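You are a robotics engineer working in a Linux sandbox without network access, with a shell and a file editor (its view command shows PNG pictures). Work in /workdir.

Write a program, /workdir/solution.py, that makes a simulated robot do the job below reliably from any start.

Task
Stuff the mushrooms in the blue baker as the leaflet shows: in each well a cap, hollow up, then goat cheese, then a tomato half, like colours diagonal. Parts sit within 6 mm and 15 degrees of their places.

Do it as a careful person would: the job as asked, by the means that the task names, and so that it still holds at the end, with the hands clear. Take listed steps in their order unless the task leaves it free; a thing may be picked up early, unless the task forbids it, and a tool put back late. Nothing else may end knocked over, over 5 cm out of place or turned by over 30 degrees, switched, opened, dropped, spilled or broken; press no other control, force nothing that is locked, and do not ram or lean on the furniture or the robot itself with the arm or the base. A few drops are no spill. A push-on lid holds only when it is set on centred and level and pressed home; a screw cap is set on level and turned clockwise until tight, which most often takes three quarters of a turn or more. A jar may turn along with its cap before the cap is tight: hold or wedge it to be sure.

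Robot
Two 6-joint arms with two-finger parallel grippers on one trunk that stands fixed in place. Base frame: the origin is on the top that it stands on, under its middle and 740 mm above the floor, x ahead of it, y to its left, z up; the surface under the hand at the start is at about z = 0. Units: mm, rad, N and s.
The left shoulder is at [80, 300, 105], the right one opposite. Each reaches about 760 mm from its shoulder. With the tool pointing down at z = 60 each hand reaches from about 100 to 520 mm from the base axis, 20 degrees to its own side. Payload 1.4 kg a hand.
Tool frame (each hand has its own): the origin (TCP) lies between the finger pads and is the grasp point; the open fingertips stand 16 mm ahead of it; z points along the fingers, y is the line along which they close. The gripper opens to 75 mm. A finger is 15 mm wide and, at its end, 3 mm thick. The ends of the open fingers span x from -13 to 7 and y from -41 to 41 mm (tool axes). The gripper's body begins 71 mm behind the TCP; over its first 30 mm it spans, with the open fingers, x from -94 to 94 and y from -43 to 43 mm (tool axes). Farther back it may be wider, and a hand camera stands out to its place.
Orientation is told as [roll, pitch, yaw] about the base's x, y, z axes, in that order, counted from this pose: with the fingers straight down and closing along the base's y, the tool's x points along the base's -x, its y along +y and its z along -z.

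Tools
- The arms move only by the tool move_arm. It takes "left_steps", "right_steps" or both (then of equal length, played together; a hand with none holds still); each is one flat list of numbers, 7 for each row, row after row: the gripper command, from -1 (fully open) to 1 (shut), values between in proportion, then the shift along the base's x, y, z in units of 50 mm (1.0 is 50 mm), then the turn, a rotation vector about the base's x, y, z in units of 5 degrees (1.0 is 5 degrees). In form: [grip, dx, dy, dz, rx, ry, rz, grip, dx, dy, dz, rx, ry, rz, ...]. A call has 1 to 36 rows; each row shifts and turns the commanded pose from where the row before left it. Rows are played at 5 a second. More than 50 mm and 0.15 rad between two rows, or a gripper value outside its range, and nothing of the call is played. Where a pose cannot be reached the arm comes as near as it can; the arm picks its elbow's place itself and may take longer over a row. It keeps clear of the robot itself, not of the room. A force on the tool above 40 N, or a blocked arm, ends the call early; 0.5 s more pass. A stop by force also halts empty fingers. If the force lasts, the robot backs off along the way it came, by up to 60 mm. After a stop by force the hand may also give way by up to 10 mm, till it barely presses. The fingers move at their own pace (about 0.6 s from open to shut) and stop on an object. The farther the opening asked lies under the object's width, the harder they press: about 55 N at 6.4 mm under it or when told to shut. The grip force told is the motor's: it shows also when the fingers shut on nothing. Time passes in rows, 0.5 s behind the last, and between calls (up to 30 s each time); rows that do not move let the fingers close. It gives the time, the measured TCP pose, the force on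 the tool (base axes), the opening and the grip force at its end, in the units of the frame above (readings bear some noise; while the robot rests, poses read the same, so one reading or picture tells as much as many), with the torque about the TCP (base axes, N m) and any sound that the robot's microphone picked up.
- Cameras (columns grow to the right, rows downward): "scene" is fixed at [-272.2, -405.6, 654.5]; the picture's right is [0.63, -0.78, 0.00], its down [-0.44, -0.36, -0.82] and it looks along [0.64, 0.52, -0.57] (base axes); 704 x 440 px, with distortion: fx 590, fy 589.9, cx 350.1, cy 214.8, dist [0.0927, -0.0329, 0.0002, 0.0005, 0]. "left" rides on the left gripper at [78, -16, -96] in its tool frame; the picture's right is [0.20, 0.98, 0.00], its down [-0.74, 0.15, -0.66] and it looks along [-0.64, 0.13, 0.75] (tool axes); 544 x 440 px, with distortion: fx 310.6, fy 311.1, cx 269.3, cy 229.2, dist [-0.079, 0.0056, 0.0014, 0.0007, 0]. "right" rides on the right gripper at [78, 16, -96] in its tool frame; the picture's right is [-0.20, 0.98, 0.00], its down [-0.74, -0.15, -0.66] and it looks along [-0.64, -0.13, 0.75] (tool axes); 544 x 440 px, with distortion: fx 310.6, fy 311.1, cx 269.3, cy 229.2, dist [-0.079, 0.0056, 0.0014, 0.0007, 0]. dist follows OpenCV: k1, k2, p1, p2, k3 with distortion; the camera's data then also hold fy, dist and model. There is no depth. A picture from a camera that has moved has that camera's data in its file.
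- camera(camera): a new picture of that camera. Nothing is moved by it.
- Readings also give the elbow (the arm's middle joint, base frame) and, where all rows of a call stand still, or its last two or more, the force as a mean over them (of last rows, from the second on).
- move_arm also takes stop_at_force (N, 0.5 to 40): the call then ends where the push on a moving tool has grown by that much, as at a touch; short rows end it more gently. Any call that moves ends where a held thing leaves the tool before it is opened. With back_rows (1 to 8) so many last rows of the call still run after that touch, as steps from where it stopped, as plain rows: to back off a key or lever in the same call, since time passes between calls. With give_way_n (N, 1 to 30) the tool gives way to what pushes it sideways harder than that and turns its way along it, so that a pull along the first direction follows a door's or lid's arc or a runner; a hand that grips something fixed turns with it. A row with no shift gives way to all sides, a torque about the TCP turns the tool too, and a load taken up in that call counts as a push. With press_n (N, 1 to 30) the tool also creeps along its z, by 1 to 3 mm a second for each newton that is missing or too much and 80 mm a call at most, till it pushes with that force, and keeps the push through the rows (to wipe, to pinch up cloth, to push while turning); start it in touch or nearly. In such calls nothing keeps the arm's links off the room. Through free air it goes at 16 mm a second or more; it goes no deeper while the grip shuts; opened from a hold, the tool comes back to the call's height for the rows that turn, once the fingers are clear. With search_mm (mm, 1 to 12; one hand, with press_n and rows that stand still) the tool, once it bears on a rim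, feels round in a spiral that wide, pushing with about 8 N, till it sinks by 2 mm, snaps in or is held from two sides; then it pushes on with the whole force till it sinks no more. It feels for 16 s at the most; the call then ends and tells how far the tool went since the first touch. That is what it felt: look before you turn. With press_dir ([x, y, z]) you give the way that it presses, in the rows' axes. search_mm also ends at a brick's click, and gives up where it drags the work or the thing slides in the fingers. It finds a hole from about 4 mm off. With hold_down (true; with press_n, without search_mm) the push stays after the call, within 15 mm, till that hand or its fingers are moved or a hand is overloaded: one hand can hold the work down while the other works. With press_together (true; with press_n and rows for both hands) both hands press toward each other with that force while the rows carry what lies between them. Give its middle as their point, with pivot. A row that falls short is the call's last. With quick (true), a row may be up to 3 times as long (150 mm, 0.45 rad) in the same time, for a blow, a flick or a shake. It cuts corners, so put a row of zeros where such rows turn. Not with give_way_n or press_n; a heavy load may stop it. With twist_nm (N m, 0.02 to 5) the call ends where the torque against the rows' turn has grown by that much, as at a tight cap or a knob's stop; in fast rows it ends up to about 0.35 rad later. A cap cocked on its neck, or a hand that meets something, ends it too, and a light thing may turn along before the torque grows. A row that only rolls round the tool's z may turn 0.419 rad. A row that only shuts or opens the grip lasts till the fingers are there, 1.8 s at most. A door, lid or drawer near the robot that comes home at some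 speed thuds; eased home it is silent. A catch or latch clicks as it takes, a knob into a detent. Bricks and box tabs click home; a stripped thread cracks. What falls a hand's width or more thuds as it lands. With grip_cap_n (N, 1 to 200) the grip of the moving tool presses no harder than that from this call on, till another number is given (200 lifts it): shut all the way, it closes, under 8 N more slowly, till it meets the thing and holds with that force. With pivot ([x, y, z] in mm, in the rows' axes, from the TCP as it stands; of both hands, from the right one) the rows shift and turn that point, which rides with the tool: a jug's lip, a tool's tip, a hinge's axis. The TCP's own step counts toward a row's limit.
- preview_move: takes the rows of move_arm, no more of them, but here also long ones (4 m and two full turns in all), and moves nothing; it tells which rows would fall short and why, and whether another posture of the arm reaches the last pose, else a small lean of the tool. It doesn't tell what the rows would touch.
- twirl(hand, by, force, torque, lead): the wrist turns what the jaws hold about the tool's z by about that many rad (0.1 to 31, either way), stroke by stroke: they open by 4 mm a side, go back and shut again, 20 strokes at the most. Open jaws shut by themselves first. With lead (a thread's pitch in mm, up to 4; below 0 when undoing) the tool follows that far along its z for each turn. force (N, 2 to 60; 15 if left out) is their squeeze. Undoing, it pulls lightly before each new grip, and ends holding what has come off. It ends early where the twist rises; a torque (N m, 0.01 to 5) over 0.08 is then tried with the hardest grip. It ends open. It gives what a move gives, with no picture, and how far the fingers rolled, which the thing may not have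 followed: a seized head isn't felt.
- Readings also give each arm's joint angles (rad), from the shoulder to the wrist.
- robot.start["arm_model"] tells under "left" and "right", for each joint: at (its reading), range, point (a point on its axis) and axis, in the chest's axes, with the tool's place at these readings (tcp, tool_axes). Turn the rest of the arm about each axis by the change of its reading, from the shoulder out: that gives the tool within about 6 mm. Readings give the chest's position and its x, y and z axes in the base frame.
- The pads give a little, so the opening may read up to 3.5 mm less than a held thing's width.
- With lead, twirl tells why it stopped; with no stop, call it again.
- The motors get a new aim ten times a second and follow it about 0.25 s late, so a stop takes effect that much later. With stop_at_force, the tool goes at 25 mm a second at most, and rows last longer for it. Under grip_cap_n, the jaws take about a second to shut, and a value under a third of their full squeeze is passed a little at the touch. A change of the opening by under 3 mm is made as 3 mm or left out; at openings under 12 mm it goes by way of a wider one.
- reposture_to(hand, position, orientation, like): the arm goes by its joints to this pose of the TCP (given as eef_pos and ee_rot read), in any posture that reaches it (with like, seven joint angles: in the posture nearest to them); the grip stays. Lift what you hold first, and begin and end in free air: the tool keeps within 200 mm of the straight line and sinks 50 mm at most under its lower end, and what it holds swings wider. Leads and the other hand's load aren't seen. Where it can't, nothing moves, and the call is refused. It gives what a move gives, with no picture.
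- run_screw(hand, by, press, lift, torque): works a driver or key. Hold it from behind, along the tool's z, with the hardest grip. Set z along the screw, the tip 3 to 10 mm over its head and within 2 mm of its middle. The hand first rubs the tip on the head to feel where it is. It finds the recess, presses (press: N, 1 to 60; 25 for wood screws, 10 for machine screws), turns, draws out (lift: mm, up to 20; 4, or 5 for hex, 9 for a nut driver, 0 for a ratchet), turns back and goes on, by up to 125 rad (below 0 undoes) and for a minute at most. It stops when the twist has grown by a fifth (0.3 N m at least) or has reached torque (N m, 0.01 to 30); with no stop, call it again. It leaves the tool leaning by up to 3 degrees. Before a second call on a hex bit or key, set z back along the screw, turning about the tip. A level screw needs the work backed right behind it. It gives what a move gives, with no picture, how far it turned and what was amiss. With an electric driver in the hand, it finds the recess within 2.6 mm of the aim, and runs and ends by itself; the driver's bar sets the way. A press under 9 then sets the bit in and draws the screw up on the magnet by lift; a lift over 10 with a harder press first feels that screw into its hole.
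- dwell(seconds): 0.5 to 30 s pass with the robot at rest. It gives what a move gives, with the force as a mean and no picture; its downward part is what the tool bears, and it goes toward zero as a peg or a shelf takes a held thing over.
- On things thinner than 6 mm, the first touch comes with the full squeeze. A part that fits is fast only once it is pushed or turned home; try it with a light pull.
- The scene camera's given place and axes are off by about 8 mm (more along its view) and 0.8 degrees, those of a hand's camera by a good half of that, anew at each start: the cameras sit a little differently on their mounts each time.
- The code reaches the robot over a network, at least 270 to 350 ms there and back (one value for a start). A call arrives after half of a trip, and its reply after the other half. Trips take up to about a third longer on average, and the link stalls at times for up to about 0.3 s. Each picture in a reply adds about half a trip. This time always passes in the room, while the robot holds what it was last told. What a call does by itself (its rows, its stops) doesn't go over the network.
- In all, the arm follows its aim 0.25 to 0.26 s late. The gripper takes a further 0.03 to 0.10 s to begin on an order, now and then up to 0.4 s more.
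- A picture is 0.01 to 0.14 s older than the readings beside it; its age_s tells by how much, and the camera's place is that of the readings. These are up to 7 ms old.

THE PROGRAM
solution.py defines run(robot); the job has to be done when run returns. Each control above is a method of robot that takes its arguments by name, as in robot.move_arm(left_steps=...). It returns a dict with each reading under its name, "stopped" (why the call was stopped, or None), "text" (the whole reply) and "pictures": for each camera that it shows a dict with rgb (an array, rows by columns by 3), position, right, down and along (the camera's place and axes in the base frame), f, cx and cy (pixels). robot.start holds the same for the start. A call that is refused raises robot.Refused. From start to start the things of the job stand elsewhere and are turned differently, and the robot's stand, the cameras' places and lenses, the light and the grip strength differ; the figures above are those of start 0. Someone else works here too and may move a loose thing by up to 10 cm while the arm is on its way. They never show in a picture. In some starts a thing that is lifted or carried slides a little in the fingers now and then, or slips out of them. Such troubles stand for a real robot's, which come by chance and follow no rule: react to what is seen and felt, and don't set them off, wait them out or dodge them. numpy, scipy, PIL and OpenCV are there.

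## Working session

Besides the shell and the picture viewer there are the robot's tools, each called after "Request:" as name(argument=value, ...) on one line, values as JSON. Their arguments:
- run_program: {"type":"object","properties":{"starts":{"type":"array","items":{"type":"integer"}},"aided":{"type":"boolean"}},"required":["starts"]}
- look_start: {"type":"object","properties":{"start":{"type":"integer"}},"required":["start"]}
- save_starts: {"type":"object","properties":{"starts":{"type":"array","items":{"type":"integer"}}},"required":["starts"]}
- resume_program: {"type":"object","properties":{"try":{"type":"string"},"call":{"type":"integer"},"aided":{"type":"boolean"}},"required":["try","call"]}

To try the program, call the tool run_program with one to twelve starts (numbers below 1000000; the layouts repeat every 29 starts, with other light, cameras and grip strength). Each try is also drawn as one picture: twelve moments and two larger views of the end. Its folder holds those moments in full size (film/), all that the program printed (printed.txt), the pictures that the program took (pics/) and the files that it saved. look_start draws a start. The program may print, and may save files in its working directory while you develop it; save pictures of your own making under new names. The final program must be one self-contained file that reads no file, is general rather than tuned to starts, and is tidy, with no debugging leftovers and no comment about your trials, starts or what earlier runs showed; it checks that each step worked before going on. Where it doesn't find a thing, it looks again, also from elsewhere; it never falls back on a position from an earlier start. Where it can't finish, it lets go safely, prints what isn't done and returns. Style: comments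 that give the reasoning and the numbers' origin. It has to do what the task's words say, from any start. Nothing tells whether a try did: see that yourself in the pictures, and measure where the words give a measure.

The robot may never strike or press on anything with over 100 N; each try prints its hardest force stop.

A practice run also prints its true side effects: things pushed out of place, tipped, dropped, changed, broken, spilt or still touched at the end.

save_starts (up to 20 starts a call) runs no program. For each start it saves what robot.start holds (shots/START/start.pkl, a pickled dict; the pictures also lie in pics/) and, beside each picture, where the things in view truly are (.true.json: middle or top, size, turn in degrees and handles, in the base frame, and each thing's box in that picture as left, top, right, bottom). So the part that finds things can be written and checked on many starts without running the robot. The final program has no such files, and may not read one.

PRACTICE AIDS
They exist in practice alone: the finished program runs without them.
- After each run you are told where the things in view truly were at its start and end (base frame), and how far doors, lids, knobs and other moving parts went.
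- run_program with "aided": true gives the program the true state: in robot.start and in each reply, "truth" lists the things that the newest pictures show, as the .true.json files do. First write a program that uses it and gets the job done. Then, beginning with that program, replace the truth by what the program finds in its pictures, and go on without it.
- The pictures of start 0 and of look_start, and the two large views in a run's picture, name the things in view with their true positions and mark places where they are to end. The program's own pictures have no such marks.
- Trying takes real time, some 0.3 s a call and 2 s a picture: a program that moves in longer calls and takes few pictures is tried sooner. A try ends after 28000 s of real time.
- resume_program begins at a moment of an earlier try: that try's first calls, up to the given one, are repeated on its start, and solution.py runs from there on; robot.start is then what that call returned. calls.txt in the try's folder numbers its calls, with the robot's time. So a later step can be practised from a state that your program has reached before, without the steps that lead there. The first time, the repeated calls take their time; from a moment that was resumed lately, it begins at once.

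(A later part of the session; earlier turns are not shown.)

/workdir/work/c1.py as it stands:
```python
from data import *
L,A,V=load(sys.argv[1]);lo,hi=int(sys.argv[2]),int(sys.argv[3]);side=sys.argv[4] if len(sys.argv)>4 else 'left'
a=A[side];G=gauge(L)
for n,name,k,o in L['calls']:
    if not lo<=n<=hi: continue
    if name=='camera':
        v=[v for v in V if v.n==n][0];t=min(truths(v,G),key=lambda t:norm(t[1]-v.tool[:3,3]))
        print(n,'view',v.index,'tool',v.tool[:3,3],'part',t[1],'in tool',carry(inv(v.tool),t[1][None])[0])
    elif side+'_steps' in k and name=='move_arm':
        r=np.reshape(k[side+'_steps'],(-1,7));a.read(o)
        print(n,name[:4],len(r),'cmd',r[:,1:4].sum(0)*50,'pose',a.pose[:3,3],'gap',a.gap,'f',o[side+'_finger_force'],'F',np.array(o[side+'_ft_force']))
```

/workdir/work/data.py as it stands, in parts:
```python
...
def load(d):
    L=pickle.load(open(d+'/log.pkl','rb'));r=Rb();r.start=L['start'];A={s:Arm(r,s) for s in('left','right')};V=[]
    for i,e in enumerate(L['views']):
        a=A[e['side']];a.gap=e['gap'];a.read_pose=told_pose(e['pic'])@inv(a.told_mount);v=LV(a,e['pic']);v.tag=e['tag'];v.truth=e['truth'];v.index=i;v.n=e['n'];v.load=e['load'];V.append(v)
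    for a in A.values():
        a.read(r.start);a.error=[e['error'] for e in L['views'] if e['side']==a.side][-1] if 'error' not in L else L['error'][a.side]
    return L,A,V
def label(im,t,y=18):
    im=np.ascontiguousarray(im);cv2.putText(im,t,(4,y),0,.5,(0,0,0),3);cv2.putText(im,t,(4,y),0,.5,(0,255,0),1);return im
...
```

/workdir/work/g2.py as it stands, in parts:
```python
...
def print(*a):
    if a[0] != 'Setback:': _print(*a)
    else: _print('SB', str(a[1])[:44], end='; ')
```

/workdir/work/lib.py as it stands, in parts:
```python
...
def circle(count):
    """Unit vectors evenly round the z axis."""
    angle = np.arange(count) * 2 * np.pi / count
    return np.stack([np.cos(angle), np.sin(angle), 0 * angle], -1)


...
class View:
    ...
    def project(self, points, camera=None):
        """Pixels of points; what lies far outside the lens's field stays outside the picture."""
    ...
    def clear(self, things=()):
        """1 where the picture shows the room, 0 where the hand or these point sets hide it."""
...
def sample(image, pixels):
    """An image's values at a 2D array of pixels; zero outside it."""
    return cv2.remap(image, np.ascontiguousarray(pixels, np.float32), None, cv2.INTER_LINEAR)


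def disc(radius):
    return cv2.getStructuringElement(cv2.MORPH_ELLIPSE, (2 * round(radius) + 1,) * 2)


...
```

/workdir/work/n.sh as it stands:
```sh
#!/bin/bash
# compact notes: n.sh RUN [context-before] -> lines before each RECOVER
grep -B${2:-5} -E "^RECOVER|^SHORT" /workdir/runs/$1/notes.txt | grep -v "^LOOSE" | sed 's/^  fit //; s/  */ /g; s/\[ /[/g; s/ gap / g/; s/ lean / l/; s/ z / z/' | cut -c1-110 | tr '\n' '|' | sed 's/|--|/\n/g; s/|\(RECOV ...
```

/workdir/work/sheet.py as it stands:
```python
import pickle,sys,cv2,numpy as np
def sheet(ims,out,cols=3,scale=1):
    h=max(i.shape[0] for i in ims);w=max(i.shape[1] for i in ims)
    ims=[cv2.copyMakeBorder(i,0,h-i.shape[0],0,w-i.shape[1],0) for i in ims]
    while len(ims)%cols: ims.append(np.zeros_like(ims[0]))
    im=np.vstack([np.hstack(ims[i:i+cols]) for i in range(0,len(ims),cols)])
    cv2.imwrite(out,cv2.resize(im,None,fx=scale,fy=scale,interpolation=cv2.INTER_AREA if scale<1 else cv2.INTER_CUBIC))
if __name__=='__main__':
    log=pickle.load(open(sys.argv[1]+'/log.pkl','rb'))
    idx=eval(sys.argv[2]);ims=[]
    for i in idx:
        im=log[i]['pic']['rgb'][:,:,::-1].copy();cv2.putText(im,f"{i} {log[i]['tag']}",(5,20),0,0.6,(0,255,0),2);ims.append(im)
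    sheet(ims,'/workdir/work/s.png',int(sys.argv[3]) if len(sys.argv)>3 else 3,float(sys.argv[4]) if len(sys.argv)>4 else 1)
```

Request:
run_program(starts=[63,5,34,73,74,76,77,78,81,86,61,84], aided=true)

```text
start 63: the program ran to its end; ended at 775 s after 537 calls; force stops 0; side effects: none; picture: runs/024_start63/film.png
truly, at the start (base frame, mm): blue mushroom baker middle [341.0, 69.0, 8.0], turned -94.0 degrees; mushroom cap middle [416.0, 456.0, 18.0], turned -106.0 degrees; goat cheese round middle [517.0, -208.0, 10.0], turned -33.0 degrees; red tomato half middle [139.0, 138.0, 11.0], turned 120.0 degrees; mushroom cap middle [273.0, 248.0, 24.0], turned 32.0 degrees; goat cheese round middle [395.0, -196.0, 14.0], turned -160.0 degrees; yellow tomato half middle [143.0, -205.0, 11.0], turned -62.0 degrees; mushroom cap middle [222.0, 364.0, 24.0], turned 35.0 degrees; goat cheese round middle [251.0, -236.0, 10.0], turned -63.0 degrees; yellow tomato half middle [106.0, -16.0, 11.0], turned -73.0 degrees; mushroom cap middle [174.0, 6.0, 12.0], turned 102.0 degrees; goat cheese round middle [247.0, -90.0, 17.0], turned -8.0 degrees; red tomato half middle [462.0, -91.0, 18.0], turned 30.0 degrees; red probe lead middle [377.0, -309.0, 2.0]; small maple board middle [332.0, 333.0, 6.0], turned -71.0 degrees; yellow probe lead middle [377.0, -389.0, 2.0]
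truly, at the end (base frame, mm): blue mushroom baker middle [341.0, 69.0, 8.0], turned -94.0 degrees; mushroom cap middle [380.0, 25.0, 18.0], turned 138.0 degrees; goat cheese round middle [386.0, 110.0, 31.0], turned 1.0 degrees; red tomato half middle [388.0, 108.0, 52.0], turned -169.0 degrees; mushroom cap middle [385.0, 110.0, 18.0], turned 33.0 degrees; goat cheese round middle [380.0, 25.0, 31.0], turned -147.0 degrees; yellow tomato half middle [380.0, 25.0, 52.0], turned -118.0 degrees; mushroom cap middle [301.0, 115.0, 18.0], turned 9.0 degrees; goat cheese round middle [303.0, 114.0, 31.0], turned -53.0 degrees; yellow tomato half middle [303.0, 113.0, 52.0], turned -24.0 degrees; mushroom cap middle [297.0, 29.0, 18.0], turned 135.0 degrees; goat cheese round middle [298.0, 30.0, 31.0], turned 11.0 degrees; red tomato half middle [297.0, 31.0, 52.0], turned 57.0 degrees; red probe middle [247.0, -330.0, 6.0], turned 90.0 degrees; yellow plug middle [231.0, -370.0, 6.0], turned 90.0 degrees; yellow probe middle [247.0, -410.0, 6.0], turned 90.0 degrees
SB the cap wasn't seen where it lay; SB the cap wasn't seen where it lay; All four mushrooms are stuffed.
cpu 41 views 124

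start 5: the program ran to its end; ended at 734 s after 490 calls; force stops 0; side effects: none; picture: runs/024_start5/film.png
truly, at the start (base frame, mm): blue mushroom baker middle [341.0, 69.0, 8.0], turned -94.0 degrees; mushroom cap middle [416.0, 456.0, 18.0], turned -106.0 degrees; goat cheese round middle [517.0, -208.0, 10.0], turned -33.0 degrees; red tomato half middle [139.0, 138.0, 11.0], turned 120.0 degrees; mushroom cap middle [273.0, 248.0, 24.0], turned 32.0 degrees; goat cheese round middle [395.0, -196.0, 14.0], turned -160.0 degrees; yellow tomato half middle [143.0, -205.0, 11.0], turned -62.0 degrees; mushroom cap middle [222.0, 364.0, 24.0], turned 35.0 degrees; goat cheese round middle [251.0, -236.0, 10.0], turned -63.0 degrees; yellow tomato half middle [106.0, -16.0, 11.0], turned -73.0 degrees; mushroom cap middle [174.0, 6.0, 12.0], turned 102.0 degrees; goat cheese round middle [247.0, -90.0, 17.0], turned -8.0 degrees; red tomato half middle [462.0, -91.0, 18.0], turned 30.0 degrees; red probe lead middle [377.0, -309.0, 2.0]; small maple board middle [332.0, 333.0, 6.0], turned -71.0 degrees; yellow probe lead middle [377.0, -389.0, 2.0]
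truly, at the end (base frame, mm): blue mushroom baker middle [341.0, 69.0, 8.0], turned -94.0 degrees; mushroom cap middle [381.0, 25.0, 18.0], turned 91.0 degrees; goat cheese round middle [385.0, 110.0, 31.0], turned 127.0 degrees; red tomato half middle [385.0, 109.0, 52.0], turned -169.0 degrees; mushroom cap middle [301.0, 113.0, 18.0], turned 28.0 degrees; goat cheese round middle [381.0, 26.0, 31.0], turned -147.0 degrees; yellow tomato half middle [380.0, 26.0, 52.0], turned -117.0 degrees; mushroom cap middle [385.0, 108.0, 18.0], turned 47.0 degrees; goat cheese round middle [301.0, 115.0, 31.0], turned -66.0 degrees; yellow tomato half middle [301.0, 113.0, 52.0], turned -25.0 degrees; mushroom cap middle [296.0, 30.0, 18.0], turned 120.0 degrees; goat cheese round middle [296.0, 30.0, 31.0], turned 11.0 degrees; red tomato half middle [297.0, 31.0, 52.0], turned 63.0 degrees; red probe middle [247.0, -330.0, 6.0], turned 90.0 degrees; yellow plug middle [231.0, -370.0, 6.0], turned 90.0 degrees; yellow probe middle [247.0, -410.0, 6.0], turned 90.0 degrees
SB stopped in row 4 (left hand): the held thing; All four mushrooms are stuffed.
cpu 40 views 117

start 34: the program ran to its end; ended at 769 s after 512 calls; force stops 0; side effects: none; picture: runs/024_start34/film.png
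truly, at the start (base frame, mm): blue mushroom baker middle [341.0, 69.0, 8.0], turned -94.0 degrees; mushroom cap middle [416.0, 456.0, 18.0], turned -106.0 degrees; goat cheese round middle [517.0, -208.0, 10.0], turned -33.0 degrees; red tomato half middle [139.0, 138.0, 11.0], turned 120.0 degrees; mushroom cap middle [273.0, 248.0, 24.0], turned 32.0 degrees; goat cheese round middle [395.0, -196.0, 14.0], turned -160.0 degrees; yellow tomato half middle [143.0, -205.0, 11.0], turned -62.0 degrees; mushroom cap middle [222.0, 364.0, 24.0], turned 35.0 degrees; goat cheese round middle [251.0, -236.0, 10.0], turned -63.0 degrees; yellow tomato half middle [106.0, -16.0, 11.0], turned -73.0 degrees; mushroom cap middle [174.0, 6.0, 12.0], turned 102.0 degrees; goat cheese round middle [247.0, -90.0, 17.0], turned -8.0 degrees; red tomato half middle [462.0, -91.0, 18.0], turned 30.0 degrees; red probe lead middle [377.0, -309.0, 2.0]; small maple board middle [332.0, 333.0, 6.0], turned -71.0 degrees; yellow probe lead middle [377.0, -389.0, 2.0]
truly, at the end (base frame, mm): blue mushroom baker middle [341.0, 69.0, 8.0], turned -94.0 degrees; mushroom cap middle [380.0, 26.0, 18.0], turned 105.0 degrees; goat cheese round middle [387.0, 110.0, 31.0], turned -16.0 degrees; red tomato half middle [385.0, 110.0, 52.0], turned -169.0 degrees; mushroom cap middle [386.0, 108.0, 18.0], turned 21.0 degrees; goat cheese round middle [380.0, 27.0, 31.0], turned -147.0 degrees; yellow tomato half middle [380.0, 26.0, 52.0], turned -117.0 degrees; mushroom cap middle [302.0, 114.0, 18.0], turned 32.0 degrees; goat cheese round middle [300.0, 116.0, 31.0], turned -58.0 degrees; yellow tomato half middle [300.0, 114.0, 52.0], turned -24.0 degrees; mushroom cap middle [298.0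, 30.0, 18.0], turned 128.0 degrees; goat cheese round middle [297.0, 30.0, 31.0], turned -6.0 degrees; red tomato half middle [297.0, 31.0, 52.0], turned 57.0 degrees; red probe middle [247.0, -330.0, 6.0], turned 90.0 degrees; yellow plug middle [231.0, -370.0, 6.0], turned 90.0 degrees; yellow probe middle [247.0, -410.0, 6.0], turned 90.0 degrees
SB stopped in row 21 (left hand): the held thin; SB the cap wasn't seen where it lay; All four mushrooms are stuffed.
cpu 42 views 120

start 73: the program ran to its end; ended at 759 s after 497 calls; force stops 0; side effects: none; picture: runs/024_start73/film.png
truly, at the start (base frame, mm): blue mushroom baker middle [363.0, 84.0, 8.0], turned -92.0 degrees; mushroom cap middle [166.0, 225.0, 12.0], turned 117.0 degrees; goat cheese round middle [55.0, -111.0, 10.0], turned -99.0 degrees; red tomato half middle [305.0, -138.0, 18.0], turned -11.0 degrees; mushroom cap middle [362.0, 301.0, 24.0], turned 173.0 degrees; goat cheese round middle [190.0, -143.0, 15.0], turned 103.0 degrees; yellow tomato half middle [426.0, -138.0, 18.0], turned -153.0 degrees; mushroom cap middle [286.0, 405.0, 16.0], turned 38.0 degrees; goat cheese round middle [205.0, 28.0, 10.0], turned 160.0 degrees; yellow tomato half middle [394.0, -217.0, 11.0], turned 174.0 degrees; mushroom cap middle [495.0, 340.0, 15.0], turned -97.0 degrees; goat cheese round middle [526.0, -212.0, 10.0], turned 32.0 degrees; red tomato half middle [115.0, 17.0, 11.0], turned 80.0 degrees; small maple board middle [357.0, 291.0, 6.0], turned -93.0 degrees; red probe lead middle [377.0, -309.0, 2.0]; yellow probe lead middle [377.0, -389.0, 2.0]
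truly, at the end (base frame, mm): blue mushroom baker middle [363.0, 84.0, 8.0], turned -92.0 degrees; mushroom cap middle [404.0, 39.0, 18.0], turned 168.0 degrees; goat cheese round middle [407.0, 123.0, 31.0], turned -42.0 degrees; red tomato half middle [406.0, 124.0, 52.0], turned 16.0 degrees; mushroom cap middle [320.0, 127.0, 18.0], turned 96.0 degrees; goat cheese round middle [321.0, 128.0, 31.0], turned 162.0 degrees; yellow tomato half middle [322.0, 128.0, 52.0], turned -132.0 degrees; mushroom cap middle [319.0, 42.0, 18.0], turned -52.0 degrees; goat cheese round middle [320.0, 43.0, 31.0], turned 173.0 degrees; yellow tomato half middle [403.0, 41.0, 52.0], turned 179.0 degrees; mushroom cap middle [406.0, 124.0, 18.0], turned -175.0 degrees; goat cheese round middle [402.0, 40.0, 31.0], turned 82.0 degrees; red tomato half middle [320.0, 43.0, 52.0], turned -177.0 degrees; yellow plug middle [231.0, -370.0, 6.0], turned 90.0 degrees; red probe middle [247.0, -330.0, 6.0], turned 90.0 degrees; yellow probe middle [247.0, -410.0, 6.0], turned 90.0 degrees
All four mushrooms are stuffed.
cpu 37 views 114

start 74: the program ran to its end; ended at 732 s after 489 calls; force stops 0; side effects: none; picture: runs/024_start74/film.png
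truly, at the start (base frame, mm): blue mushroom baker middle [330.0, 80.0, 8.0], turned -90.0 degrees; mushroom cap middle [419.0, 393.0, 12.0], turned 132.0 degrees; goat cheese round middle [306.0, -141.0, 17.0], turned 38.0 degrees; red tomato half middle [181.0, -75.0, 14.0], turned -162.0 degrees; mushroom cap middle [289.0, 289.0, 24.0], turned 0.0 degrees; goat cheese round middle [335.0, -46.0, 17.0], turned -76.0 degrees; yellow tomato half middle [459.0, -46.0, 18.0], turned 106.0 degrees; mushroom cap middle [235.0, 382.0, 12.0], turned 18.0 degrees; goat cheese round middle [341.0, -251.0, 10.0], turned 97.0 degrees; yellow tomato half middle [186.0, -244.0, 11.0], turned -57.0 degrees; mushroom cap middle [160.0, 214.0, 12.0], turned 174.0 degrees; goat cheese round middle [179.0, 50.0, 10.0], turned 128.0 degrees; red tomato half middle [111.0, 89.0, 11.0], turned -10.0 degrees; small maple board middle [361.0, 282.0, 6.0], turned -96.0 degrees; red probe lead middle [377.0, -309.0, 2.0]; yellow probe lead middle [377.0, -389.0, 2.0]
truly, at the end (base frame, mm): blue mushroom baker middle [330.0, 80.0, 8.0], turned -90.0 degrees; mushroom cap middle [288.0, 38.0, 18.0], turned 72.0 degrees; goat cheese round middle [372.0, 38.0, 31.0], turned 15.0 degrees; red tomato half middle [288.0, 38.0, 52.0], turned -104.0 degrees; mushroom cap middle [289.0, 122.0, 18.0], turned -1.0 degrees; goat cheese round middle [287.0, 38.0, 31.0], turned -91.0 degrees; yellow tomato half middle [372.0, 39.0, 52.0], turned 143.0 degrees; mushroom cap middle [372.0, 121.0, 18.0], turned 47.0 degrees; goat cheese round middle [373.0, 121.0, 31.0], turned -37.0 degrees; yellow tomato half middle [289.0, 124.0, 52.0], turned -71.0 degrees; mushroom cap middle [372.0, 37.0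, 18.0], turned -133.0 degrees; goat cheese round middle [289.0, 122.0, 31.0], turned 158.0 degrees; red tomato half middle [372.0, 122.0, 52.0], turned 73.0 degrees; red probe middle [247.0, -330.0, 6.0], turned 90.0 degrees; yellow plug middle [231.0, -370.0, 6.0], turned 90.0 degrees; yellow probe middle [247.0, -410.0, 6.0], turned 90.0 degrees
SB the cheese wasn't seen where it lay; SB the baker wasn't seen where it stood; All four mushrooms are stuffed.
cpu 41 views 119

start 76: the program ran to its end; ended at 681 s after 490 calls; force stops 0; side effects: none; picture: runs/024_start76/film.png
truly, at the start (base frame, mm): blue mushroom baker middle [317.0, 81.0, 8.0], turned -92.0 degrees; mushroom cap middle [447.0, 367.0, 24.0], turned 148.0 degrees; goat cheese round middle [450.0, -85.0, 17.0], turned -175.0 degrees; red tomato half middle [162.0, 132.0, 11.0], turned -9.0 degrees; mushroom cap middle [186.0, 7.0, 12.0], turned 168.0 degrees; goat cheese round middle [108.0, 66.0, 10.0], turned 4.0 degrees; yellow tomato half middle [311.0, -222.0, 15.0], turned 111.0 degrees; mushroom cap middle [313.0, 420.0, 24.0], turned 123.0 degrees; goat cheese round middle [460.0, -199.0, 17.0], turned -38.0 degrees; yellow tomato half middle [197.0, -141.0, 18.0], turned -55.0 degrees; mushroom cap middle [167.0, 227.0, 12.0], turned 95.0 degrees; goat cheese round middle [72.0, -124.0, 10.0], turned -72.0 degrees; red tomato half middle [328.0, -90.0, 18.0], turned -61.0 degrees; small maple board middle [345.0, 324.0, 6.0], turned -102.0 degrees; red probe lead middle [377.0, -309.0, 2.0]; yellow probe lead middle [377.0, -389.0, 2.0]
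truly, at the end (base frame, mm): blue mushroom baker middle [317.0, 81.0, 8.0], turned -92.0 degrees; mushroom cap middle [358.0, 36.0, 18.0], turned 86.0 degrees; goat cheese round middle [356.0, 38.0, 31.0], turned -162.0 degrees; red tomato half middle [273.0, 40.0, 52.0], turned 4.0 degrees; mushroom cap middle [273.0, 40.0, 18.0], turned -172.0 degrees; goat cheese round middle [272.0, 40.0, 31.0], turned 39.0 degrees; yellow tomato half middle [276.0, 126.0, 52.0], turned 8.0 degrees; mushroom cap middle [360.0, 120.0, 18.0], turned -157.0 degrees; goat cheese round middle [276.0, 125.0, 31.0], turned 4.0 degrees; yellow tomato half middle [357.0, 39.0, 52.0], turned -102.0 degrees; mushroom cap middle [276.0, 124.0, 18.0], turned 122.0 degrees; goat cheese round middle [361.0, 120.0, 31.0], turned -13.0 degrees; red tomato half middle [362.0, 119.0, 52.0], turned -40.0 degrees; red probe middle [247.0, -330.0, 6.0], turned 90.0 degrees; yellow plug middle [231.0, -370.0, 6.0], turned 90.0 degrees; yellow probe middle [247.0, -410.0, 6.0], turned 90.0 degrees
All four mushrooms are stuffed.
cpu 36 views 117

start 77: the program ran to its end; ended at 737 s after 502 calls; force stops 0; side effects: none; picture: runs/024_start77/film.png
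truly, at the start (base frame, mm): blue mushroom baker middle [309.0, 104.0, 8.0], turned -98.0 degrees; mushroom cap middle [425.0, 406.0, 16.0], turned 163.0 degrees; goat cheese round middle [296.0, -200.0, 14.0], turned 47.0 degrees; red tomato half middle [285.0, -58.0, 18.0], turned -84.0 degrees; mushroom cap middle [416.0, 188.0, 17.0], turned -131.0 degrees; goat cheese round middle [457.0, -98.0, 17.0], turned 152.0 degrees; yellow tomato half middle [135.0, 82.0, 11.0], turned -147.0 degrees; mushroom cap middle [306.0, 433.0, 12.0], turned 8.0 degrees; goat cheese round middle [454.0, -232.0, 10.0], turned 179.0 degrees; yellow tomato half middle [138.0, -55.0, 11.0], turned -121.0 degrees; mushroom cap middle [417.0, 309.0, 24.0], turned 140.0 degrees; goat cheese round middle [70.0, -102.0, 10.0], turned 167.0 degrees; red tomato half middle [143.0, -142.0, 11.0], turned 105.0 degrees; red probe lead middle [377.0, -309.0, 2.0]; small maple board middle [340.0, 310.0, 6.0], turned -98.0 degrees; yellow probe lead middle [377.0, -389.0, 2.0]
truly, at the end (base frame, mm): blue mushroom baker middle [309.0, 104.0, 8.0], turned -98.0 degrees; mushroom cap middle [261.0, 69.0, 18.0], turned 109.0 degrees; goat cheese round middle [262.0, 69.0, 31.0], turned 69.0 degrees; red tomato half middle [262.0, 68.0, 52.0], turned -78.0 degrees; mushroom cap middle [272.0, 151.0, 18.0], turned -161.0 degrees; goat cheese round middle [347.0, 57.0, 31.0], turned -179.0 degrees; yellow tomato half middle [273.0, 152.0, 52.0], turned -116.0 degrees; mushroom cap middle [345.0, 56.0, 18.0], turned 112.0 degrees; goat cheese round middle [356.0, 140.0, 31.0], turned -121.0 degrees; yellow tomato half middle [345.0, 57.0, 52.0], turned -78.0 degrees; mushroom cap middle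 [356.0, 139.0, 18.0], turned 86.0 degrees; goat cheese round middle [273.0, 151.0, 31.0], turned -141.0 degrees; red tomato half middle [356.0, 140.0, 52.0], turned 156.0 degrees; red probe middle [247.0, -330.0, 6.0], turned 90.0 degrees; yellow plug middle [231.0, -370.0, 6.0], turned 90.0 degrees; yellow probe middle [247.0, -410.0, 6.0], turned 90.0 degrees
SB the cheese wasn't seen where it lay; SB the cheese wasn't seen where it lay; All four mushrooms are stuffed.
cpu 43 views 131

start 78: the program ran to its end; ended at 789 s after 549 calls; force stops 0; side effects: none; picture: runs/024_start78/film.png
truly, at the start (base frame, mm): blue mushroom baker middle [330.0, 180.0, 8.0], turned -90.0 degrees; goat cheese round middle [338.0, -163.0, 10.0], turned 169.0 degrees; red tomato half middle [305.0, -32.0, 18.0], turned -169.0 degrees; mushroom cap middle [372.0, 328.0, 24.0], turned 66.0 degrees; goat cheese round middle [386.0, 30.0, 17.0], turned 143.0 degrees; yellow tomato half middle [467.0, 68.0, 15.0], turned 105.0 degrees; mushroom cap middle [177.0, 161.0, 12.0], turned 17.0 degrees; goat cheese round middle [186.0, -135.0, 10.0], turned -2.0 degrees; yellow tomato half middle [149.0, 91.0, 11.0], turned 81.0 degrees; mushroom cap middle [190.0, 505.0, 18.0], turned 177.0 degrees; goat cheese round middle [301.0, 54.0, 17.0], turned 16.0 degrees; red tomato half middle [154.0, 237.0, 11.0], turned 74.0 degrees; yellow probe lead middle [377.0, -289.0, 2.0]; red-tied lamb shank middle [393.0, -387.0, 32.0], turned 0.0 degrees; red probe lead middle [377.0, -209.0, 2.0]; yellow probe middle [247.0, -310.0, 6.0], turned 90.0 degrees
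truly, at the end (base frame, mm): blue mushroom baker middle [330.0, 180.0, 8.0], turned -90.0 degrees; mushroom cap middle [287.0, 221.0, 18.0], turned -146.0 degrees; goat cheese round middle [372.0, 221.0, 31.0], turned -161.0 degrees; red tomato half middle [370.0, 222.0, 52.0], turned -130.0 degrees; mushroom cap middle [372.0, 221.0, 18.0], turned 59.0 degrees; goat cheese round middle [371.0, 140.0, 31.0], turned 166.0 degrees; yellow tomato half middle [372.0, 139.0, 52.0], turned 99.0 degrees; mushroom cap middle [288.0, 137.0, 18.0], turned 40.0 degrees; goat cheese round middle [287.0, 221.0, 31.0], turned 58.0 degrees; yellow tomato half middle [289.0, 221.0, 52.0], turned -174.0 degrees; mushroom cap middle [371.0, 138.0, 18.0], turned 99.0 degrees; goat cheese round middle [287.0, 137.0, 31.0], turned 32.0 degrees; red tomato half middle [289.0, 137.0, 52.0], turned 104.0 degrees; yellow probe middle [247.0, -310.0, 6.0], turned 90.0 degrees; small maple board middle [301.0, 413.0, 6.0], turned -99.0 degrees; red-tied lamb shank middle [393.0, -387.0, 32.0], turned 0.0 degrees
SB the fingers don't get round the yellow; SB the fingers don't get round the yellow; All four mushrooms are stuffed.
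cpu 43 views 128

start 81: the program ran to its end; ended at 742 s after 512 calls; force stops 0; side effects: none; picture: runs/024_start81/film.png
truly, at the start (base frame, mm): blue mushroom baker middle [330.0, 180.0, 8.0], turned -90.0 degrees; mushroom cap middle [438.0, 518.0, 12.0], turned 92.0 degrees; goat cheese round middle [369.0, 54.0, 17.0], turned -14.0 degrees; red tomato half middle [183.0, -25.0, 14.0], turned -143.0 degrees; mushroom cap middle [247.0, 361.0, 24.0], turned -154.0 degrees; yellow tomato half middle [531.0, -135.0, 11.0], turned 105.0 degrees; mushroom cap middle [343.0, 477.0, 24.0], turned -74.0 degrees; goat cheese round middle [423.0, -80.0, 17.0], turned 138.0 degrees; mushroom cap middle [200.0, 244.0, 12.0], turned -3.0 degrees; goat cheese round middle [305.0, 28.0, 17.0], turned 6.0 degrees; red tomato half middle [164.0, 167.0, 11.0], turned 98.0 degrees; yellow probe lead middle [377.0, -289.0, 2.0]; red-tied lamb shank middle [393.0, -387.0, 32.0], turned 0.0 degrees; red probe lead middle [377.0, -209.0, 2.0]; yellow probe middle [247.0, -310.0, 6.0], turned 90.0 degrees; yellow-tied lamb shank middle [393.0, -455.0, 32.0], turned 0.0 degrees
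truly, at the end (base frame, mm): blue mushroom baker middle [330.0, 180.0, 8.0], turned -90.0 degrees; mushroom cap middle [289.0, 138.0, 18.0], turned 17.0 degrees; goat cheese round middle [372.0, 137.0, 31.0], turned 8.0 degrees; red tomato half middle [373.0, 223.0, 52.0], turned -125.0 degrees; mushroom cap middle [371.0, 222.0, 18.0], turned -177.0 degrees; goat cheese round middle [288.0, 223.0, 31.0], turned 34.0 degrees; yellow tomato half middle [372.0, 137.0, 52.0], turned -165.0 degrees; mushroom cap middle [373.0, 137.0, 18.0], turned -164.0 degrees; goat cheese round middle [372.0, 223.0, 31.0], turned -162.0 degrees; yellow tomato half middle [288.0, 222.0, 52.0], turned 178.0 degrees; mushroom cap middle [288.0, 221.0, 18.0], turned 35.0 degrees; goat cheese round middle [288.0, 139.0, 31.0], turned 29.0 degrees; red tomato half middle [288.0, 139.0, 52.0], turned 97.0 degrees; yellow probe middle [247.0, -310.0, 6.0], turned 90.0 degrees; small maple board middle [298.0, 434.0, 6.0], turned -98.0 degrees; red-tied lamb shank middle [393.0, -387.0, 32.0], turned 0.0 degrees
All four mushrooms are stuffed.
cpu 37 views 118

start 86: the program ran to its end; ended at 678 s after 482 calls; force stops 0; side effects: none; picture: runs/024_start86/film.png
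truly, at the start (base frame, mm): blue mushroom baker middle [330.0, 80.0, 8.0], turned -90.0 degrees; mushroom cap middle [447.0, 171.0, 12.0], turned -150.0 degrees; goat cheese round middle [298.0, -243.0, 10.0], turned -111.0 degrees; red tomato half middle [251.0, -87.0, 18.0], turned 26.0 degrees; mushroom cap middle [177.0, 329.0, 12.0], turned 112.0 degrees; goat cheese round middle [353.0, -173.0, 17.0], turned 108.0 degrees; yellow tomato half middle [202.0, -94.0, 18.0], turned -4.0 degrees; mushroom cap middle [404.0, 315.0, 24.0], turned -50.0 degrees; goat cheese round middle [474.0, -216.0, 10.0], turned -176.0 degrees; yellow tomato half middle [61.0, -57.0, 11.0], turned 26.0 degrees; mushroom cap middle [200.0, 21.0, 12.0], turned 75.0 degrees; goat cheese round middle [143.0, 119.0, 10.0], turned 64.0 degrees; red tomato half middle [358.0, -60.0, 18.0], turned 82.0 degrees; red probe lead middle [377.0, -309.0, 2.0]; small maple board middle [330.0, 288.0, 6.0], turned -90.0 degrees; yellow probe lead middle [377.0, -389.0, 2.0]
truly, at the end (base frame, mm): blue mushroom baker middle [330.0, 80.0, 8.0], turned -90.0 degrees; mushroom cap middle [373.0, 121.0, 18.0], turned -158.0 degrees; goat cheese round middle [373.0, 38.0, 31.0], turned -118.0 degrees; red tomato half middle [289.0, 37.0, 52.0], turned 34.0 degrees; mushroom cap middle [372.0, 36.0, 18.0], turned 112.0 degrees; goat cheese round middle [287.0, 38.0, 31.0], turned 124.0 degrees; yellow tomato half middle [287.0, 120.0, 52.0], turned 26.0 degrees; mushroom cap middle [288.0, 121.0, 18.0], turned -86.0 degrees; goat cheese round middle [371.0, 123.0, 31.0], turned -155.0 degrees; yellow tomato half middle [373.0, 38.0, 52.0], turned 3.0 degrees; mushroom cap middle [287.0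, 37.0, 18.0], turned 98.0 degrees; goat cheese round middle [288.0, 122.0, 31.0], turned 109.0 degrees; red tomato half middle [371.0, 123.0, 52.0], turned 105.0 degrees; yellow plug middle [231.0, -370.0, 6.0], turned 90.0 degrees; red probe middle [247.0, -330.0, 6.0], turned 90.0 degrees; yellow probe middle [247.0, -410.0, 6.0], turned 90.0 degrees
All four mushrooms are stuffed.
cpu 38 views 114

start 61: the program ran to its end; ended at 712 s after 484 calls; force stops 0; side effects: none; picture: runs/024_start61/film.png
truly, at the start (base frame, mm): blue mushroom baker middle [325.0, 69.0, 8.0], turned -90.0 degrees; mushroom cap middle [341.0, 428.0, 12.0], turned -125.0 degrees; goat cheese round middle [348.0, -131.0, 17.0], turned -109.0 degrees; red tomato half middle [124.0, 83.0, 11.0], turned -14.0 degrees; mushroom cap middle [451.0, 395.0, 12.0], turned -58.0 degrees; goat cheese round middle [477.0, -264.0, 10.0], turned 102.0 degrees; yellow tomato half middle [205.0, -118.0, 18.0], turned -78.0 degrees; mushroom cap middle [178.0, 230.0, 12.0], turned 6.0 degrees; goat cheese round middle [386.0, -203.0, 10.0], turned 5.0 degrees; yellow tomato half middle [146.0, 12.0, 11.0], turned 161.0 degrees; mushroom cap middle [328.0, 232.0, 24.0], turned 90.0 degrees; goat cheese round middle [146.0, -157.0, 10.0], turned 26.0 degrees; red tomato half middle [266.0, -159.0, 18.0], turned 126.0 degrees; red probe lead middle [377.0, -309.0, 2.0]; small maple board middle [333.0, 281.0, 6.0], turned -89.0 degrees; yellow probe lead middle [377.0, -389.0, 2.0]
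truly, at the end (base frame, mm): blue mushroom baker middle [325.0, 69.0, 8.0], turned -90.0 degrees; mushroom cap middle [366.0, 27.0, 18.0], turned 123.0 degrees; goat cheese round middle [284.0, 28.0, 31.0], turned -115.0 degrees; red tomato half middle [366.0, 110.0, 52.0], turned 30.0 degrees; mushroom cap middle [283.0, 28.0, 18.0], turned -140.0 degrees; goat cheese round middle [366.0, 109.0, 31.0], turned 147.0 degrees; yellow tomato half middle [367.0, 26.0, 52.0], turned -55.0 degrees; mushroom cap middle [283.0, 110.0, 18.0], turned 6.0 degrees; goat cheese round middle [367.0, 28.0, 31.0], turned 36.0 degrees; yellow tomato half middle [283.0, 110.0, 52.0], turned -170.0 degrees; mushroom cap middle [366.0, 111.0, 18.0], turned 91.0 degrees; goat cheese round middle [283.0, 110.0, 31.0], turned 56.0 degrees; red tomato half middle [283.0, 27.0, 52.0], turned 104.0 degrees; red probe middle [247.0, -330.0, 6.0], turned 90.0 degrees; yellow plug middle [231.0, -370.0, 6.0], turned 90.0 degrees; yellow probe middle [247.0, -410.0, 6.0], turned 90.0 degrees
SB the cheese wasn't seen where it lay; SB the cheese wasn't seen where it lay; All four mushrooms are stuffed.
cpu 42 views 120

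start 84: the program ran to its end; ended at 754 s after 504 calls; force stops 0; side effects: none; picture: runs/024_start84/film.png
truly, at the start (base frame, mm): blue mushroom baker middle [361.0, 80.0, 8.0], turned -87.0 degrees; mushroom cap middle [458.0, 353.0, 12.0], turned 57.0 degrees; goat cheese round middle [299.0, -140.0, 17.0], turned -27.0 degrees; red tomato half middle [319.0, -206.0, 11.0], turned 152.0 degrees; mushroom cap middle [173.0, 331.0, 12.0], turned 133.0 degrees; goat cheese round middle [229.0, -120.0, 17.0], turned 87.0 degrees; yellow tomato half middle [57.0, -97.0, 11.0], turned -91.0 degrees; mushroom cap middle [283.0, 373.0, 24.0], turned 76.0 degrees; goat cheese round middle [248.0, -228.0, 10.0], turned 8.0 degrees; yellow tomato half middle [168.0, 103.0, 11.0], turned 173.0 degrees; mushroom cap middle [159.0, 201.0, 12.0], turned -86.0 degrees; goat cheese round middle [473.0, -181.0, 17.0], turned -160.0 degrees; red tomato half middle [379.0, -114.0, 18.0], turned 128.0 degrees; red probe lead middle [377.0, -309.0, 2.0]; small maple board middle [318.0, 295.0, 6.0], turned -91.0 degrees; yellow probe lead middle [377.0, -389.0, 2.0]
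truly, at the end (base frame, mm): blue mushroom baker middle [361.0, 80.0, 8.0], turned -87.0 degrees; mushroom cap middle [404.0, 39.0, 18.0], turned 16.0 degrees; goat cheese round middle [321.0, 36.0, 31.0], turned -46.0 degrees; red tomato half middle [399.0, 124.0, 52.0], turned 64.0 degrees; mushroom cap middle [401.0, 123.0, 18.0], turned 142.0 degrees; goat cheese round middle [317.0, 119.0, 31.0], turned 113.0 degrees; yellow tomato half middle [405.0, 39.0, 52.0], turned -20.0 degrees; mushroom cap middle [322.0, 36.0, 18.0], turned 35.0 degrees; goat cheese round middle [401.0, 123.0, 31.0], turned 71.0 degrees; yellow tomato half middle [316.0, 120.0, 52.0], turned -147.0 degrees; mushroom cap middle [316.0, 119.0, 18.0], turned -45.0 degrees; goat cheese round middle [404.0, 39.0, 31.0], turned -134.0 degrees; red tomato half middle [321.0, 36.0, 52.0], turned 124.0 degrees; red probe middle [247.0, -330.0, 6.0], turned 90.0 degrees; yellow plug middle [231.0, -370.0, 6.0], turned 90.0 degrees; yellow probe middle [247.0, -410.0, 6.0], turned 90.0 degrees
All four mushrooms are stuffed.
cpu 39 views 123
```

```bash
cd /workdir/work
for r in 024_start63 024_start5 024_start34 024_start78 024_start74 024_start77; do echo == $r; ./n.sh $r 7 | cut -c1-700; done
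```

```text
== 024_start63
v25 cap [-0.1 -0. 0.2] l3 z23.9 g55.1|v26 cap [-0.1 0. 0.1] l4 z12.8 g55.1|v27 cap [0.6 -0.8 0.2] l1 z6.4 g75.1|ACCEPT 79 True well 1 [0.6 -0.7 6. ]|PICK 79 left cap [270.7 247. 21.1] l3 holds 17|v28 cap [-0.1 -0.3 -1.2] l1 z10.7 g75.1|v29 cap None g71.0|RECOVER 84 the cap wasn't seen where it lay
v42 cap [-0. -0.3 -0.6] l2 z23.7 g54.4
v43 cap [0.1 -0. -0.1] l2 z10.9 g54.4|v44 cap [0. -0.2 -0.3] l2 z9.2 g54.4|v45 cap [-0.9 1. -0.2] l1 z6.4 g75.1|ACCEPT 161 True well 0 [-0.9 0.9 6. ]|PICK 161 left cap [270.3 249.1 23.2] l0 holds 17|v46 cap None g75.1|RECOVER 163 the cap wasn't seen where it lay

== 024_start5
PICK 135 left cap [415.9 456.9 13. ] l28 holds 85|v43 cap [-1.4 -1.2 -1.5] l30 z-1.8 g75.0|v44 cap [-2.2 0.1 -1.7] l31 z-2.0 g72.0|v45 cap [0.3 0.2 -1.6] l32 z-1.9 g72.0|DELIVER 147 left|v46 cap [0.5 -0. -1.8] l24 z44.6 g54.6|STOPPED 151 move_arm stopped in row 4 (left hand): the held thing left the tool; the commanded pose is now the|RECOVER 151 stopped in row 4 (left hand): the held thing left the tool; the commanded pose is now the measured

== 024_start34
ACCEPT 134 True well 3 [-0.1 -0.8 6. ]|PICK 134 left cap [415.3 456.8 18.7] l30 holds 85|v42 cap [-0. 0. -2.] l30 z-2.0 g75.0|v43 cap [1.4 -2.4 -1.6] l30 z-1.7 g72.0|v44 cap [0.4 2.5 -1.5] l31 z-1.7 g72.0|DELIVER 148 left|STOPPED 150 move_arm stopped in row 21 (left hand): the held thing left the tool; the commanded pose is now th|RECOVER 150 stopped in row 21 (left hand): the held thing left the tool; the commanded pose is now the measure
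ACCEPT 156 True well 0 [-0.1 -0.5 6. ]
v45 cap [1.8 -0. 0.1] l4 z5.7 g73.9|ACCEPT 156 True well 1 [1.8 0.1 6. ]|v45 cap [0.7 -0.6 0.3] l1 z6.0 g73.9|ACCEPT 156 True well 3 [0.7 -0.6 6. ]|PICK 156 left cap [267.6 -52.8 19.1] l0 holds 17|v46 cap None g73.9|RECOVER 158 the cap wasn't seen where it lay

== 024_start78
v84 cap [0.7 0.1 -0.2] l1 z6.3 g74.9|ACCEPT 349 True well 3 [-0.4 -0.5 21. ]|PICK 349 left yellow [469.9 67.7 9.6] l8 holds 17|v85 yellow [-1. 0.7 -0.7] l11 z-1.1 g74.9|v86 yellow [0.6 -0.4 -0.6] l6 z0.3 g38.9|v87 yellow [-0.3 -0.3 0.7] l3 z0.1 g38.9|v88 yellow [0.5 0.9 -0.1] l1 z-0.3 g38.9|RECOVER 365 the fingers don't get round the yellow
v89 cap [-0. 0. -0.] l3 z5.9 g74.9
ACCEPT 369 True well 3 [-0.6 -0.4 21. ]|PICK 369 left yellow [468.6 63.8 8.4] l5 holds 17|v90 yellow [-1.4 1.2 -0.7] l14 z-1.5 g74.9|v91 yellow [-0.3 -0.4 -1.3] l7 z-0.1 g43.7|v92 yellow [-1.4 -1.6 0.6] l4 z-0.2 g40.8|v93 yellow [0.8 1.7 0.6] l1 z0.4 g40.8|RECOVER 386 the fingers don't get round the yellow

== 024_start74
v72 cheese [-0.1 -0.3 -0.2] l3 z23.2 g31.8|v73 cheese [-0.4 -0.2 -0. ] l2 z17.8 g74.9|v73 cap [-0. 0.1 0.1] l0 z3.3 g74.9|ACCEPT 284 True well 2 [-0.4 -0.2 21. ]|PICK 284 right cheese [338.9 -249. 6.4] l1 holds 17|v74 cheese [-0.1 -0.7 -1.6] l25 z-6.3 g74.9|v75 cheese None g49.8|RECOVER 289 the cheese wasn't seen where it lay
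v77 cheese [-0.4 -0.7 -1.7] l2 z-1.9 g74.9
v78 cheese [-0.3 -0.1 -1.6] l4 z-2.7 g59.8|v79 cheese [-0.2 -1.9 -1.4] l0 z-1.5 g46.7|DELIVER 307 right|v80 cheese [-0.6 -0.1 0.1] l3 z51.0 g32.3|v81 cheese [0. -0.1 -0.1] l2 z37.9 g32.3|v82 cheese [-0.4 -0.1 0.9] l4 z31.6 g32.3|RECOVER 334 the baker wasn't seen where it stood

== 024_start77
DELIVER 287 right|v78 cheese [0.6 -2. 0.1] l4 z46.1 g31.8|v79 cheese [0.1 -0.2 -0.4] l4 z21.7 g31.8|v80 cheese [0. -0.2 -0.2] l5 z9.6 g31.8|PICK 299 left cheese [352.5 -92.5 17. ] l0 holds 17|v81 cheese [0.1 -0. 0.4] l3 z7.5 g74.7|v82 cheese None g55.8|RECOVER 305 the cheese wasn't seen where it lay
SHORT 307 nt 4 at its end (1 is at the shoulder); short by 10.0 mm and 0.0 rad)
v83 cap [-0.5 0.3 -0.2] l13 z3.3 g74.7|ACCEPT 309 True well 2 [2.1 0.5 21. ]|v83 cheese [-0.6 -1.1 0.1] l7 z20.0 g74.7|v83 cap [0.5 0.1 0.1] l1 z6.6 g74.7|ACCEPT 309 True well 3 [-0.5 -1.2 21. ]|PICK 309 left cheese [351.7 -92.6 18.2] l0 holds 17|v84 cheese None g74.7|RECOVER 311 the cheese wasn't seen where it lay
```

```bash
cd /workdir/work; grep -n -A8 "holds 85" ../runs/024_start63/notes.txt | cut -c1-100 | head -12; python3 c1.py ../runs/024_start5 141 152 left | cut -c1-150;python3 c1.py ../runs/024_start34 144 151 left | cut -c1-150; cat > r4.py <<'E'
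from data import *
ims=[]
for r,I in (('5',(44,45,46)),('34',(43,44)),('63',eval(sys.argv[1]))):
    L,A,V=load('../runs/024_start'+r)
    for i in I: ims.append(label(np.clip(V[i].rgb[:340,:,::-1]*1.6,0,255).astype(np.uint8),f'{r} {i}'))
sheet(ims,'s.png',3,.8)
E
python3 r4.py "(54,55,56,57)"
```

```text
48:PICK 165 left cap [414.1 458.   19.2] lean 29 holds 85
49-  fit v48 cap [-0.1  0.  -1.9] lean 30 z -1.8 gap 75.1
50-  fit v49 cap [-1.6 -0.2 -1.1] lean 31 z -1.4 gap 72.2
51-  fit v50 cap [ 1.2 -1.  -1.6] lean 31 z -1.7 gap 72.2
52-DELIVER 182 left
53-  fit v51 cap [ 1.2 -0.2 -0.9] lean 24 z 50.0 gap 53.3
54-  fit v52 cap [-0.6 -0.  -1.6] lean 24 z 14.8 gap 53.3
55-  fit v53 cap [-0.1 -0.1 -0.5] lean 23 z 8.5 gap 53.3
56-PICK 205 right cap [ 132.5 -100.    12.2] lean 0 holds 17
141 move 5 cmd [-10.5  19.8 -33.7] pose [419.4 446.3  39.8] gap 72.0 f 0.1 F [ 3.2 -1.   0.5]
142 move 3 cmd [-2.3  6.5 -8.2] pose [417.1 452.   31. ] gap 72.0 f 0.1 F [1.2 0.  0.5]
143 view 45 tool [417.1 452.   31. ] part [411.4 455.6  18. ] in tool [-3.2 -3.5 13.9]
144 move 1 cmd [-0.2  1.7 -0.3] pose [416.9 454.3  29.9] gap 72.0 f 0.1 F [ 1.4 -0.5  1.3]
145 move 10 cmd [0. 0. 0.] pose [415.7 454.5  28.6] gap 54.6 f 3.3 F [-0.1 -0.3  0.4]
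146 move 4 cmd [-0.2 -0.  15.1] pose [415.  454.4  40.3] gap 54.6 f 3.5 F [-0.6 -0.4 -1.8]
147 move 4 cmd [  7.9 -18.8  28.3] pose [423.6 438.5  71.6] gap 54.6 f 3.2 F [-1.7  1.1 -1.4]
149 move 20 cmd [-252.  -441.5   11.2] pose [185.9  11.7  74.4] gap 54.6 f 3.2 F [-1.  -2.1 -2.4]
150 view 46 tool [184.4  10.4  74.6] part [186.1   8.8  59. ] in tool [-5.6 -3.7 14.3]
151 move 4 cmd [ -8.1   3.  -27.1] pose [176.5  14.1  51.7] gap 45.0 f 0.1 F [ 0.7 -0.1  2. ]
144 move 1 cmd [1.  0.6 0.7] pose [418.6 454.5  28.9] gap 72.0 f 0.1 F [-0.6 -0.1 -1. ]
145 move 1 cmd [0.8 0.  1. ] pose [419.1 453.9  29.9] gap 72.0 f 0.0 F [-2.8  0.6 -0.6]
146 move 10 cmd [0. 0. 0.] pose [419.2 455.1  30.1] gap 53.4 f 6.7 F [-0.8 -0.5 -0.7]
147 move 4 cmd [-0.1 -0.  15.1] pose [417.9 455.3  40.9] gap 53.4 f 7.4 F [ 0.5 -0.4 -0.3]
148 move 4 cmd [  3.1 -20.6  28.1] pose [421.9 436.7  69.6] gap 53.4 f 6.9 F [-0.1  0.5 -1.2]
150 move 25 cmd [-303.8 -552.1    2. ] pose [265.1 -53.7  81. ] gap 24.2 f 0.0 F [-0.3 -4.4 -0.3]
```

View /workdir/work/s.png

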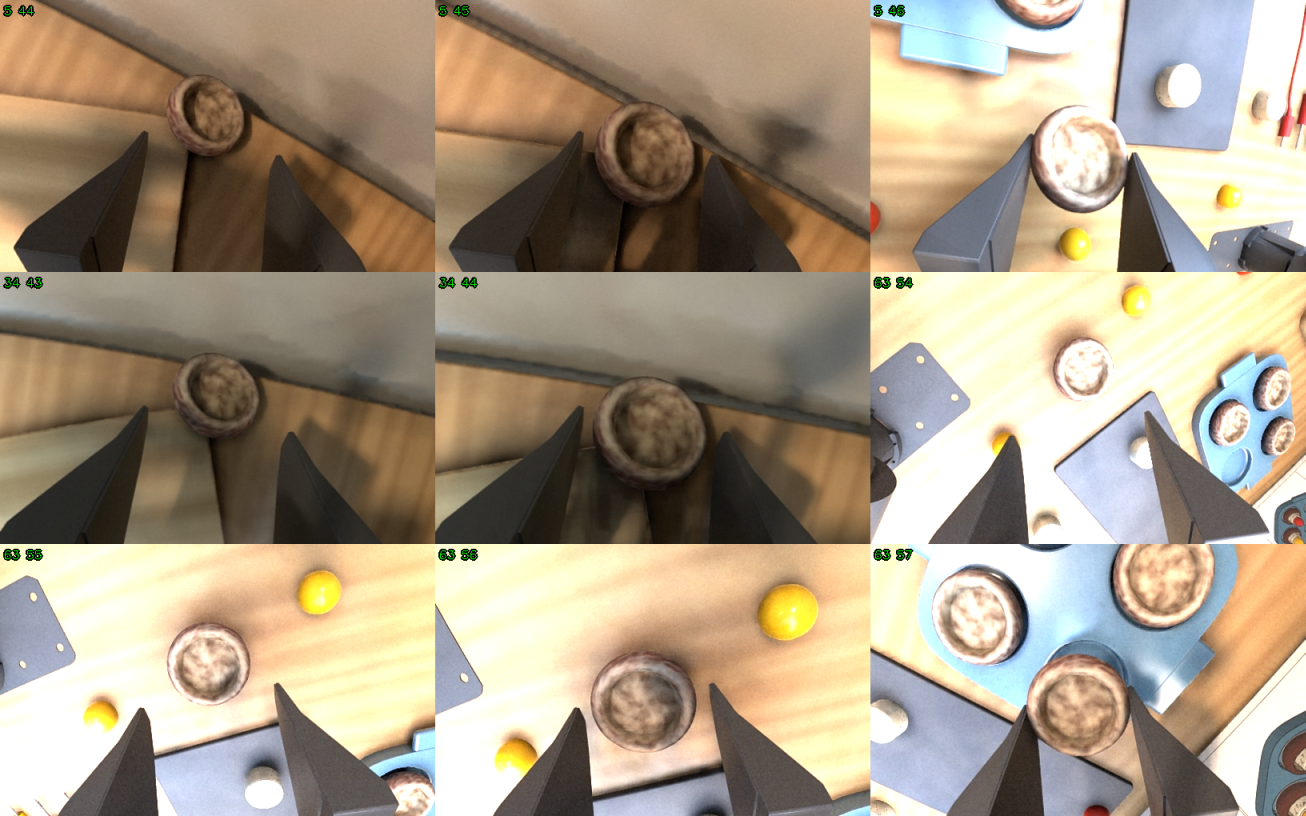

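```bash
cd /workdir/work; cat > r5.py <<'E'
from data import *
for r,I in (('024_start5',(0,1,43,44,45)),('024_start34',(0,1,42,43,44)),('024_start63',(0,1,48,49,50))):
    L,A,V=load('../runs/'+r)
    X,Z=np.meshgrid(np.arange(200,620,2.),np.arange(-10,200,2.),indexing='ij');out=[]
    for y in np.arange(480,560,3.):
        ims=[]
        for i in I:
            v=V[i];px=v.project(np.stack([X,X*0+y,Z],-1));m=sample(v.clear([np.array([[416,456,18]])+circle(12)*45]),px)>0
            g=sample(v.logs.mean(2),px);w=m.astype(np.float32);bl=lambda s:cv2.GaussianBlur(g*w,(0,0),s)/(cv2.GaussianBlur(w,(0,0),s)+1e-6)
            ims.append((bl(1.5)-bl(7),cv2.erode(np.uint8(m&(Z>15)),disc(4))>0))
        c=[]
        for a in range(len(I)):
            for b in range(a):
                m=ims[a][1]&ims[b][1]
                if m.sum()>800 and norm(V[I[a]].eye-V[I[b]].eye)>60: c.append(np.corrcoef(ims[a][0][m],ims[b][0][m])[0,1])
        out.append('%d:%.2f'%(y,np.mean(c)))
    print(r,' '.join(out))
E
python3 r5.py
```

```text
024_start5 480:0.00 483:-0.07 486:-0.05 489:-0.01 492:0.06 495:0.07 498:0.07 501:0.07 504:0.04 507:0.03 510:0.02 513:-0.01 516:0.01 519:0.02 522:0.03 525:0.03 528:0.01 531:0.01 534:0.00 537:0.02 540:0.00 543:0.01 546:-0.04 549:-0.08 552:-0.09 555:-0.08 558:-0.07
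024_start34 480:-0.01 483:0.00 486:-0.03 489:0.02 492:0.09 495:0.13 498:0.15 501:0.13 504:0.07 507:0.04 510:0.03 513:0.02 516:0.00 519:-0.03 522:-0.08 525:-0.02 528:-0.01 531:-0.05 534:-0.02 537:-0.02 540:0.01 543:0.04 546:0.04 549:0.03 552:0.06 555:0.03 558:0.02
024_start63 480:0.01 483:0.03 486:0.05 489:0.08 492:0.14 495:0.17 498:0.11 501:0.08 504:0.08 507:0.08 510:0.13 513:0.13 516:0.14 519:0.18 522:0.20 525:0.18 528:0.17 531:0.10 534:0.08 537:0.12 540:0.09 543:0.13 546:0.14 549:0.15 552:0.11 555:0.09 558:0.06
```

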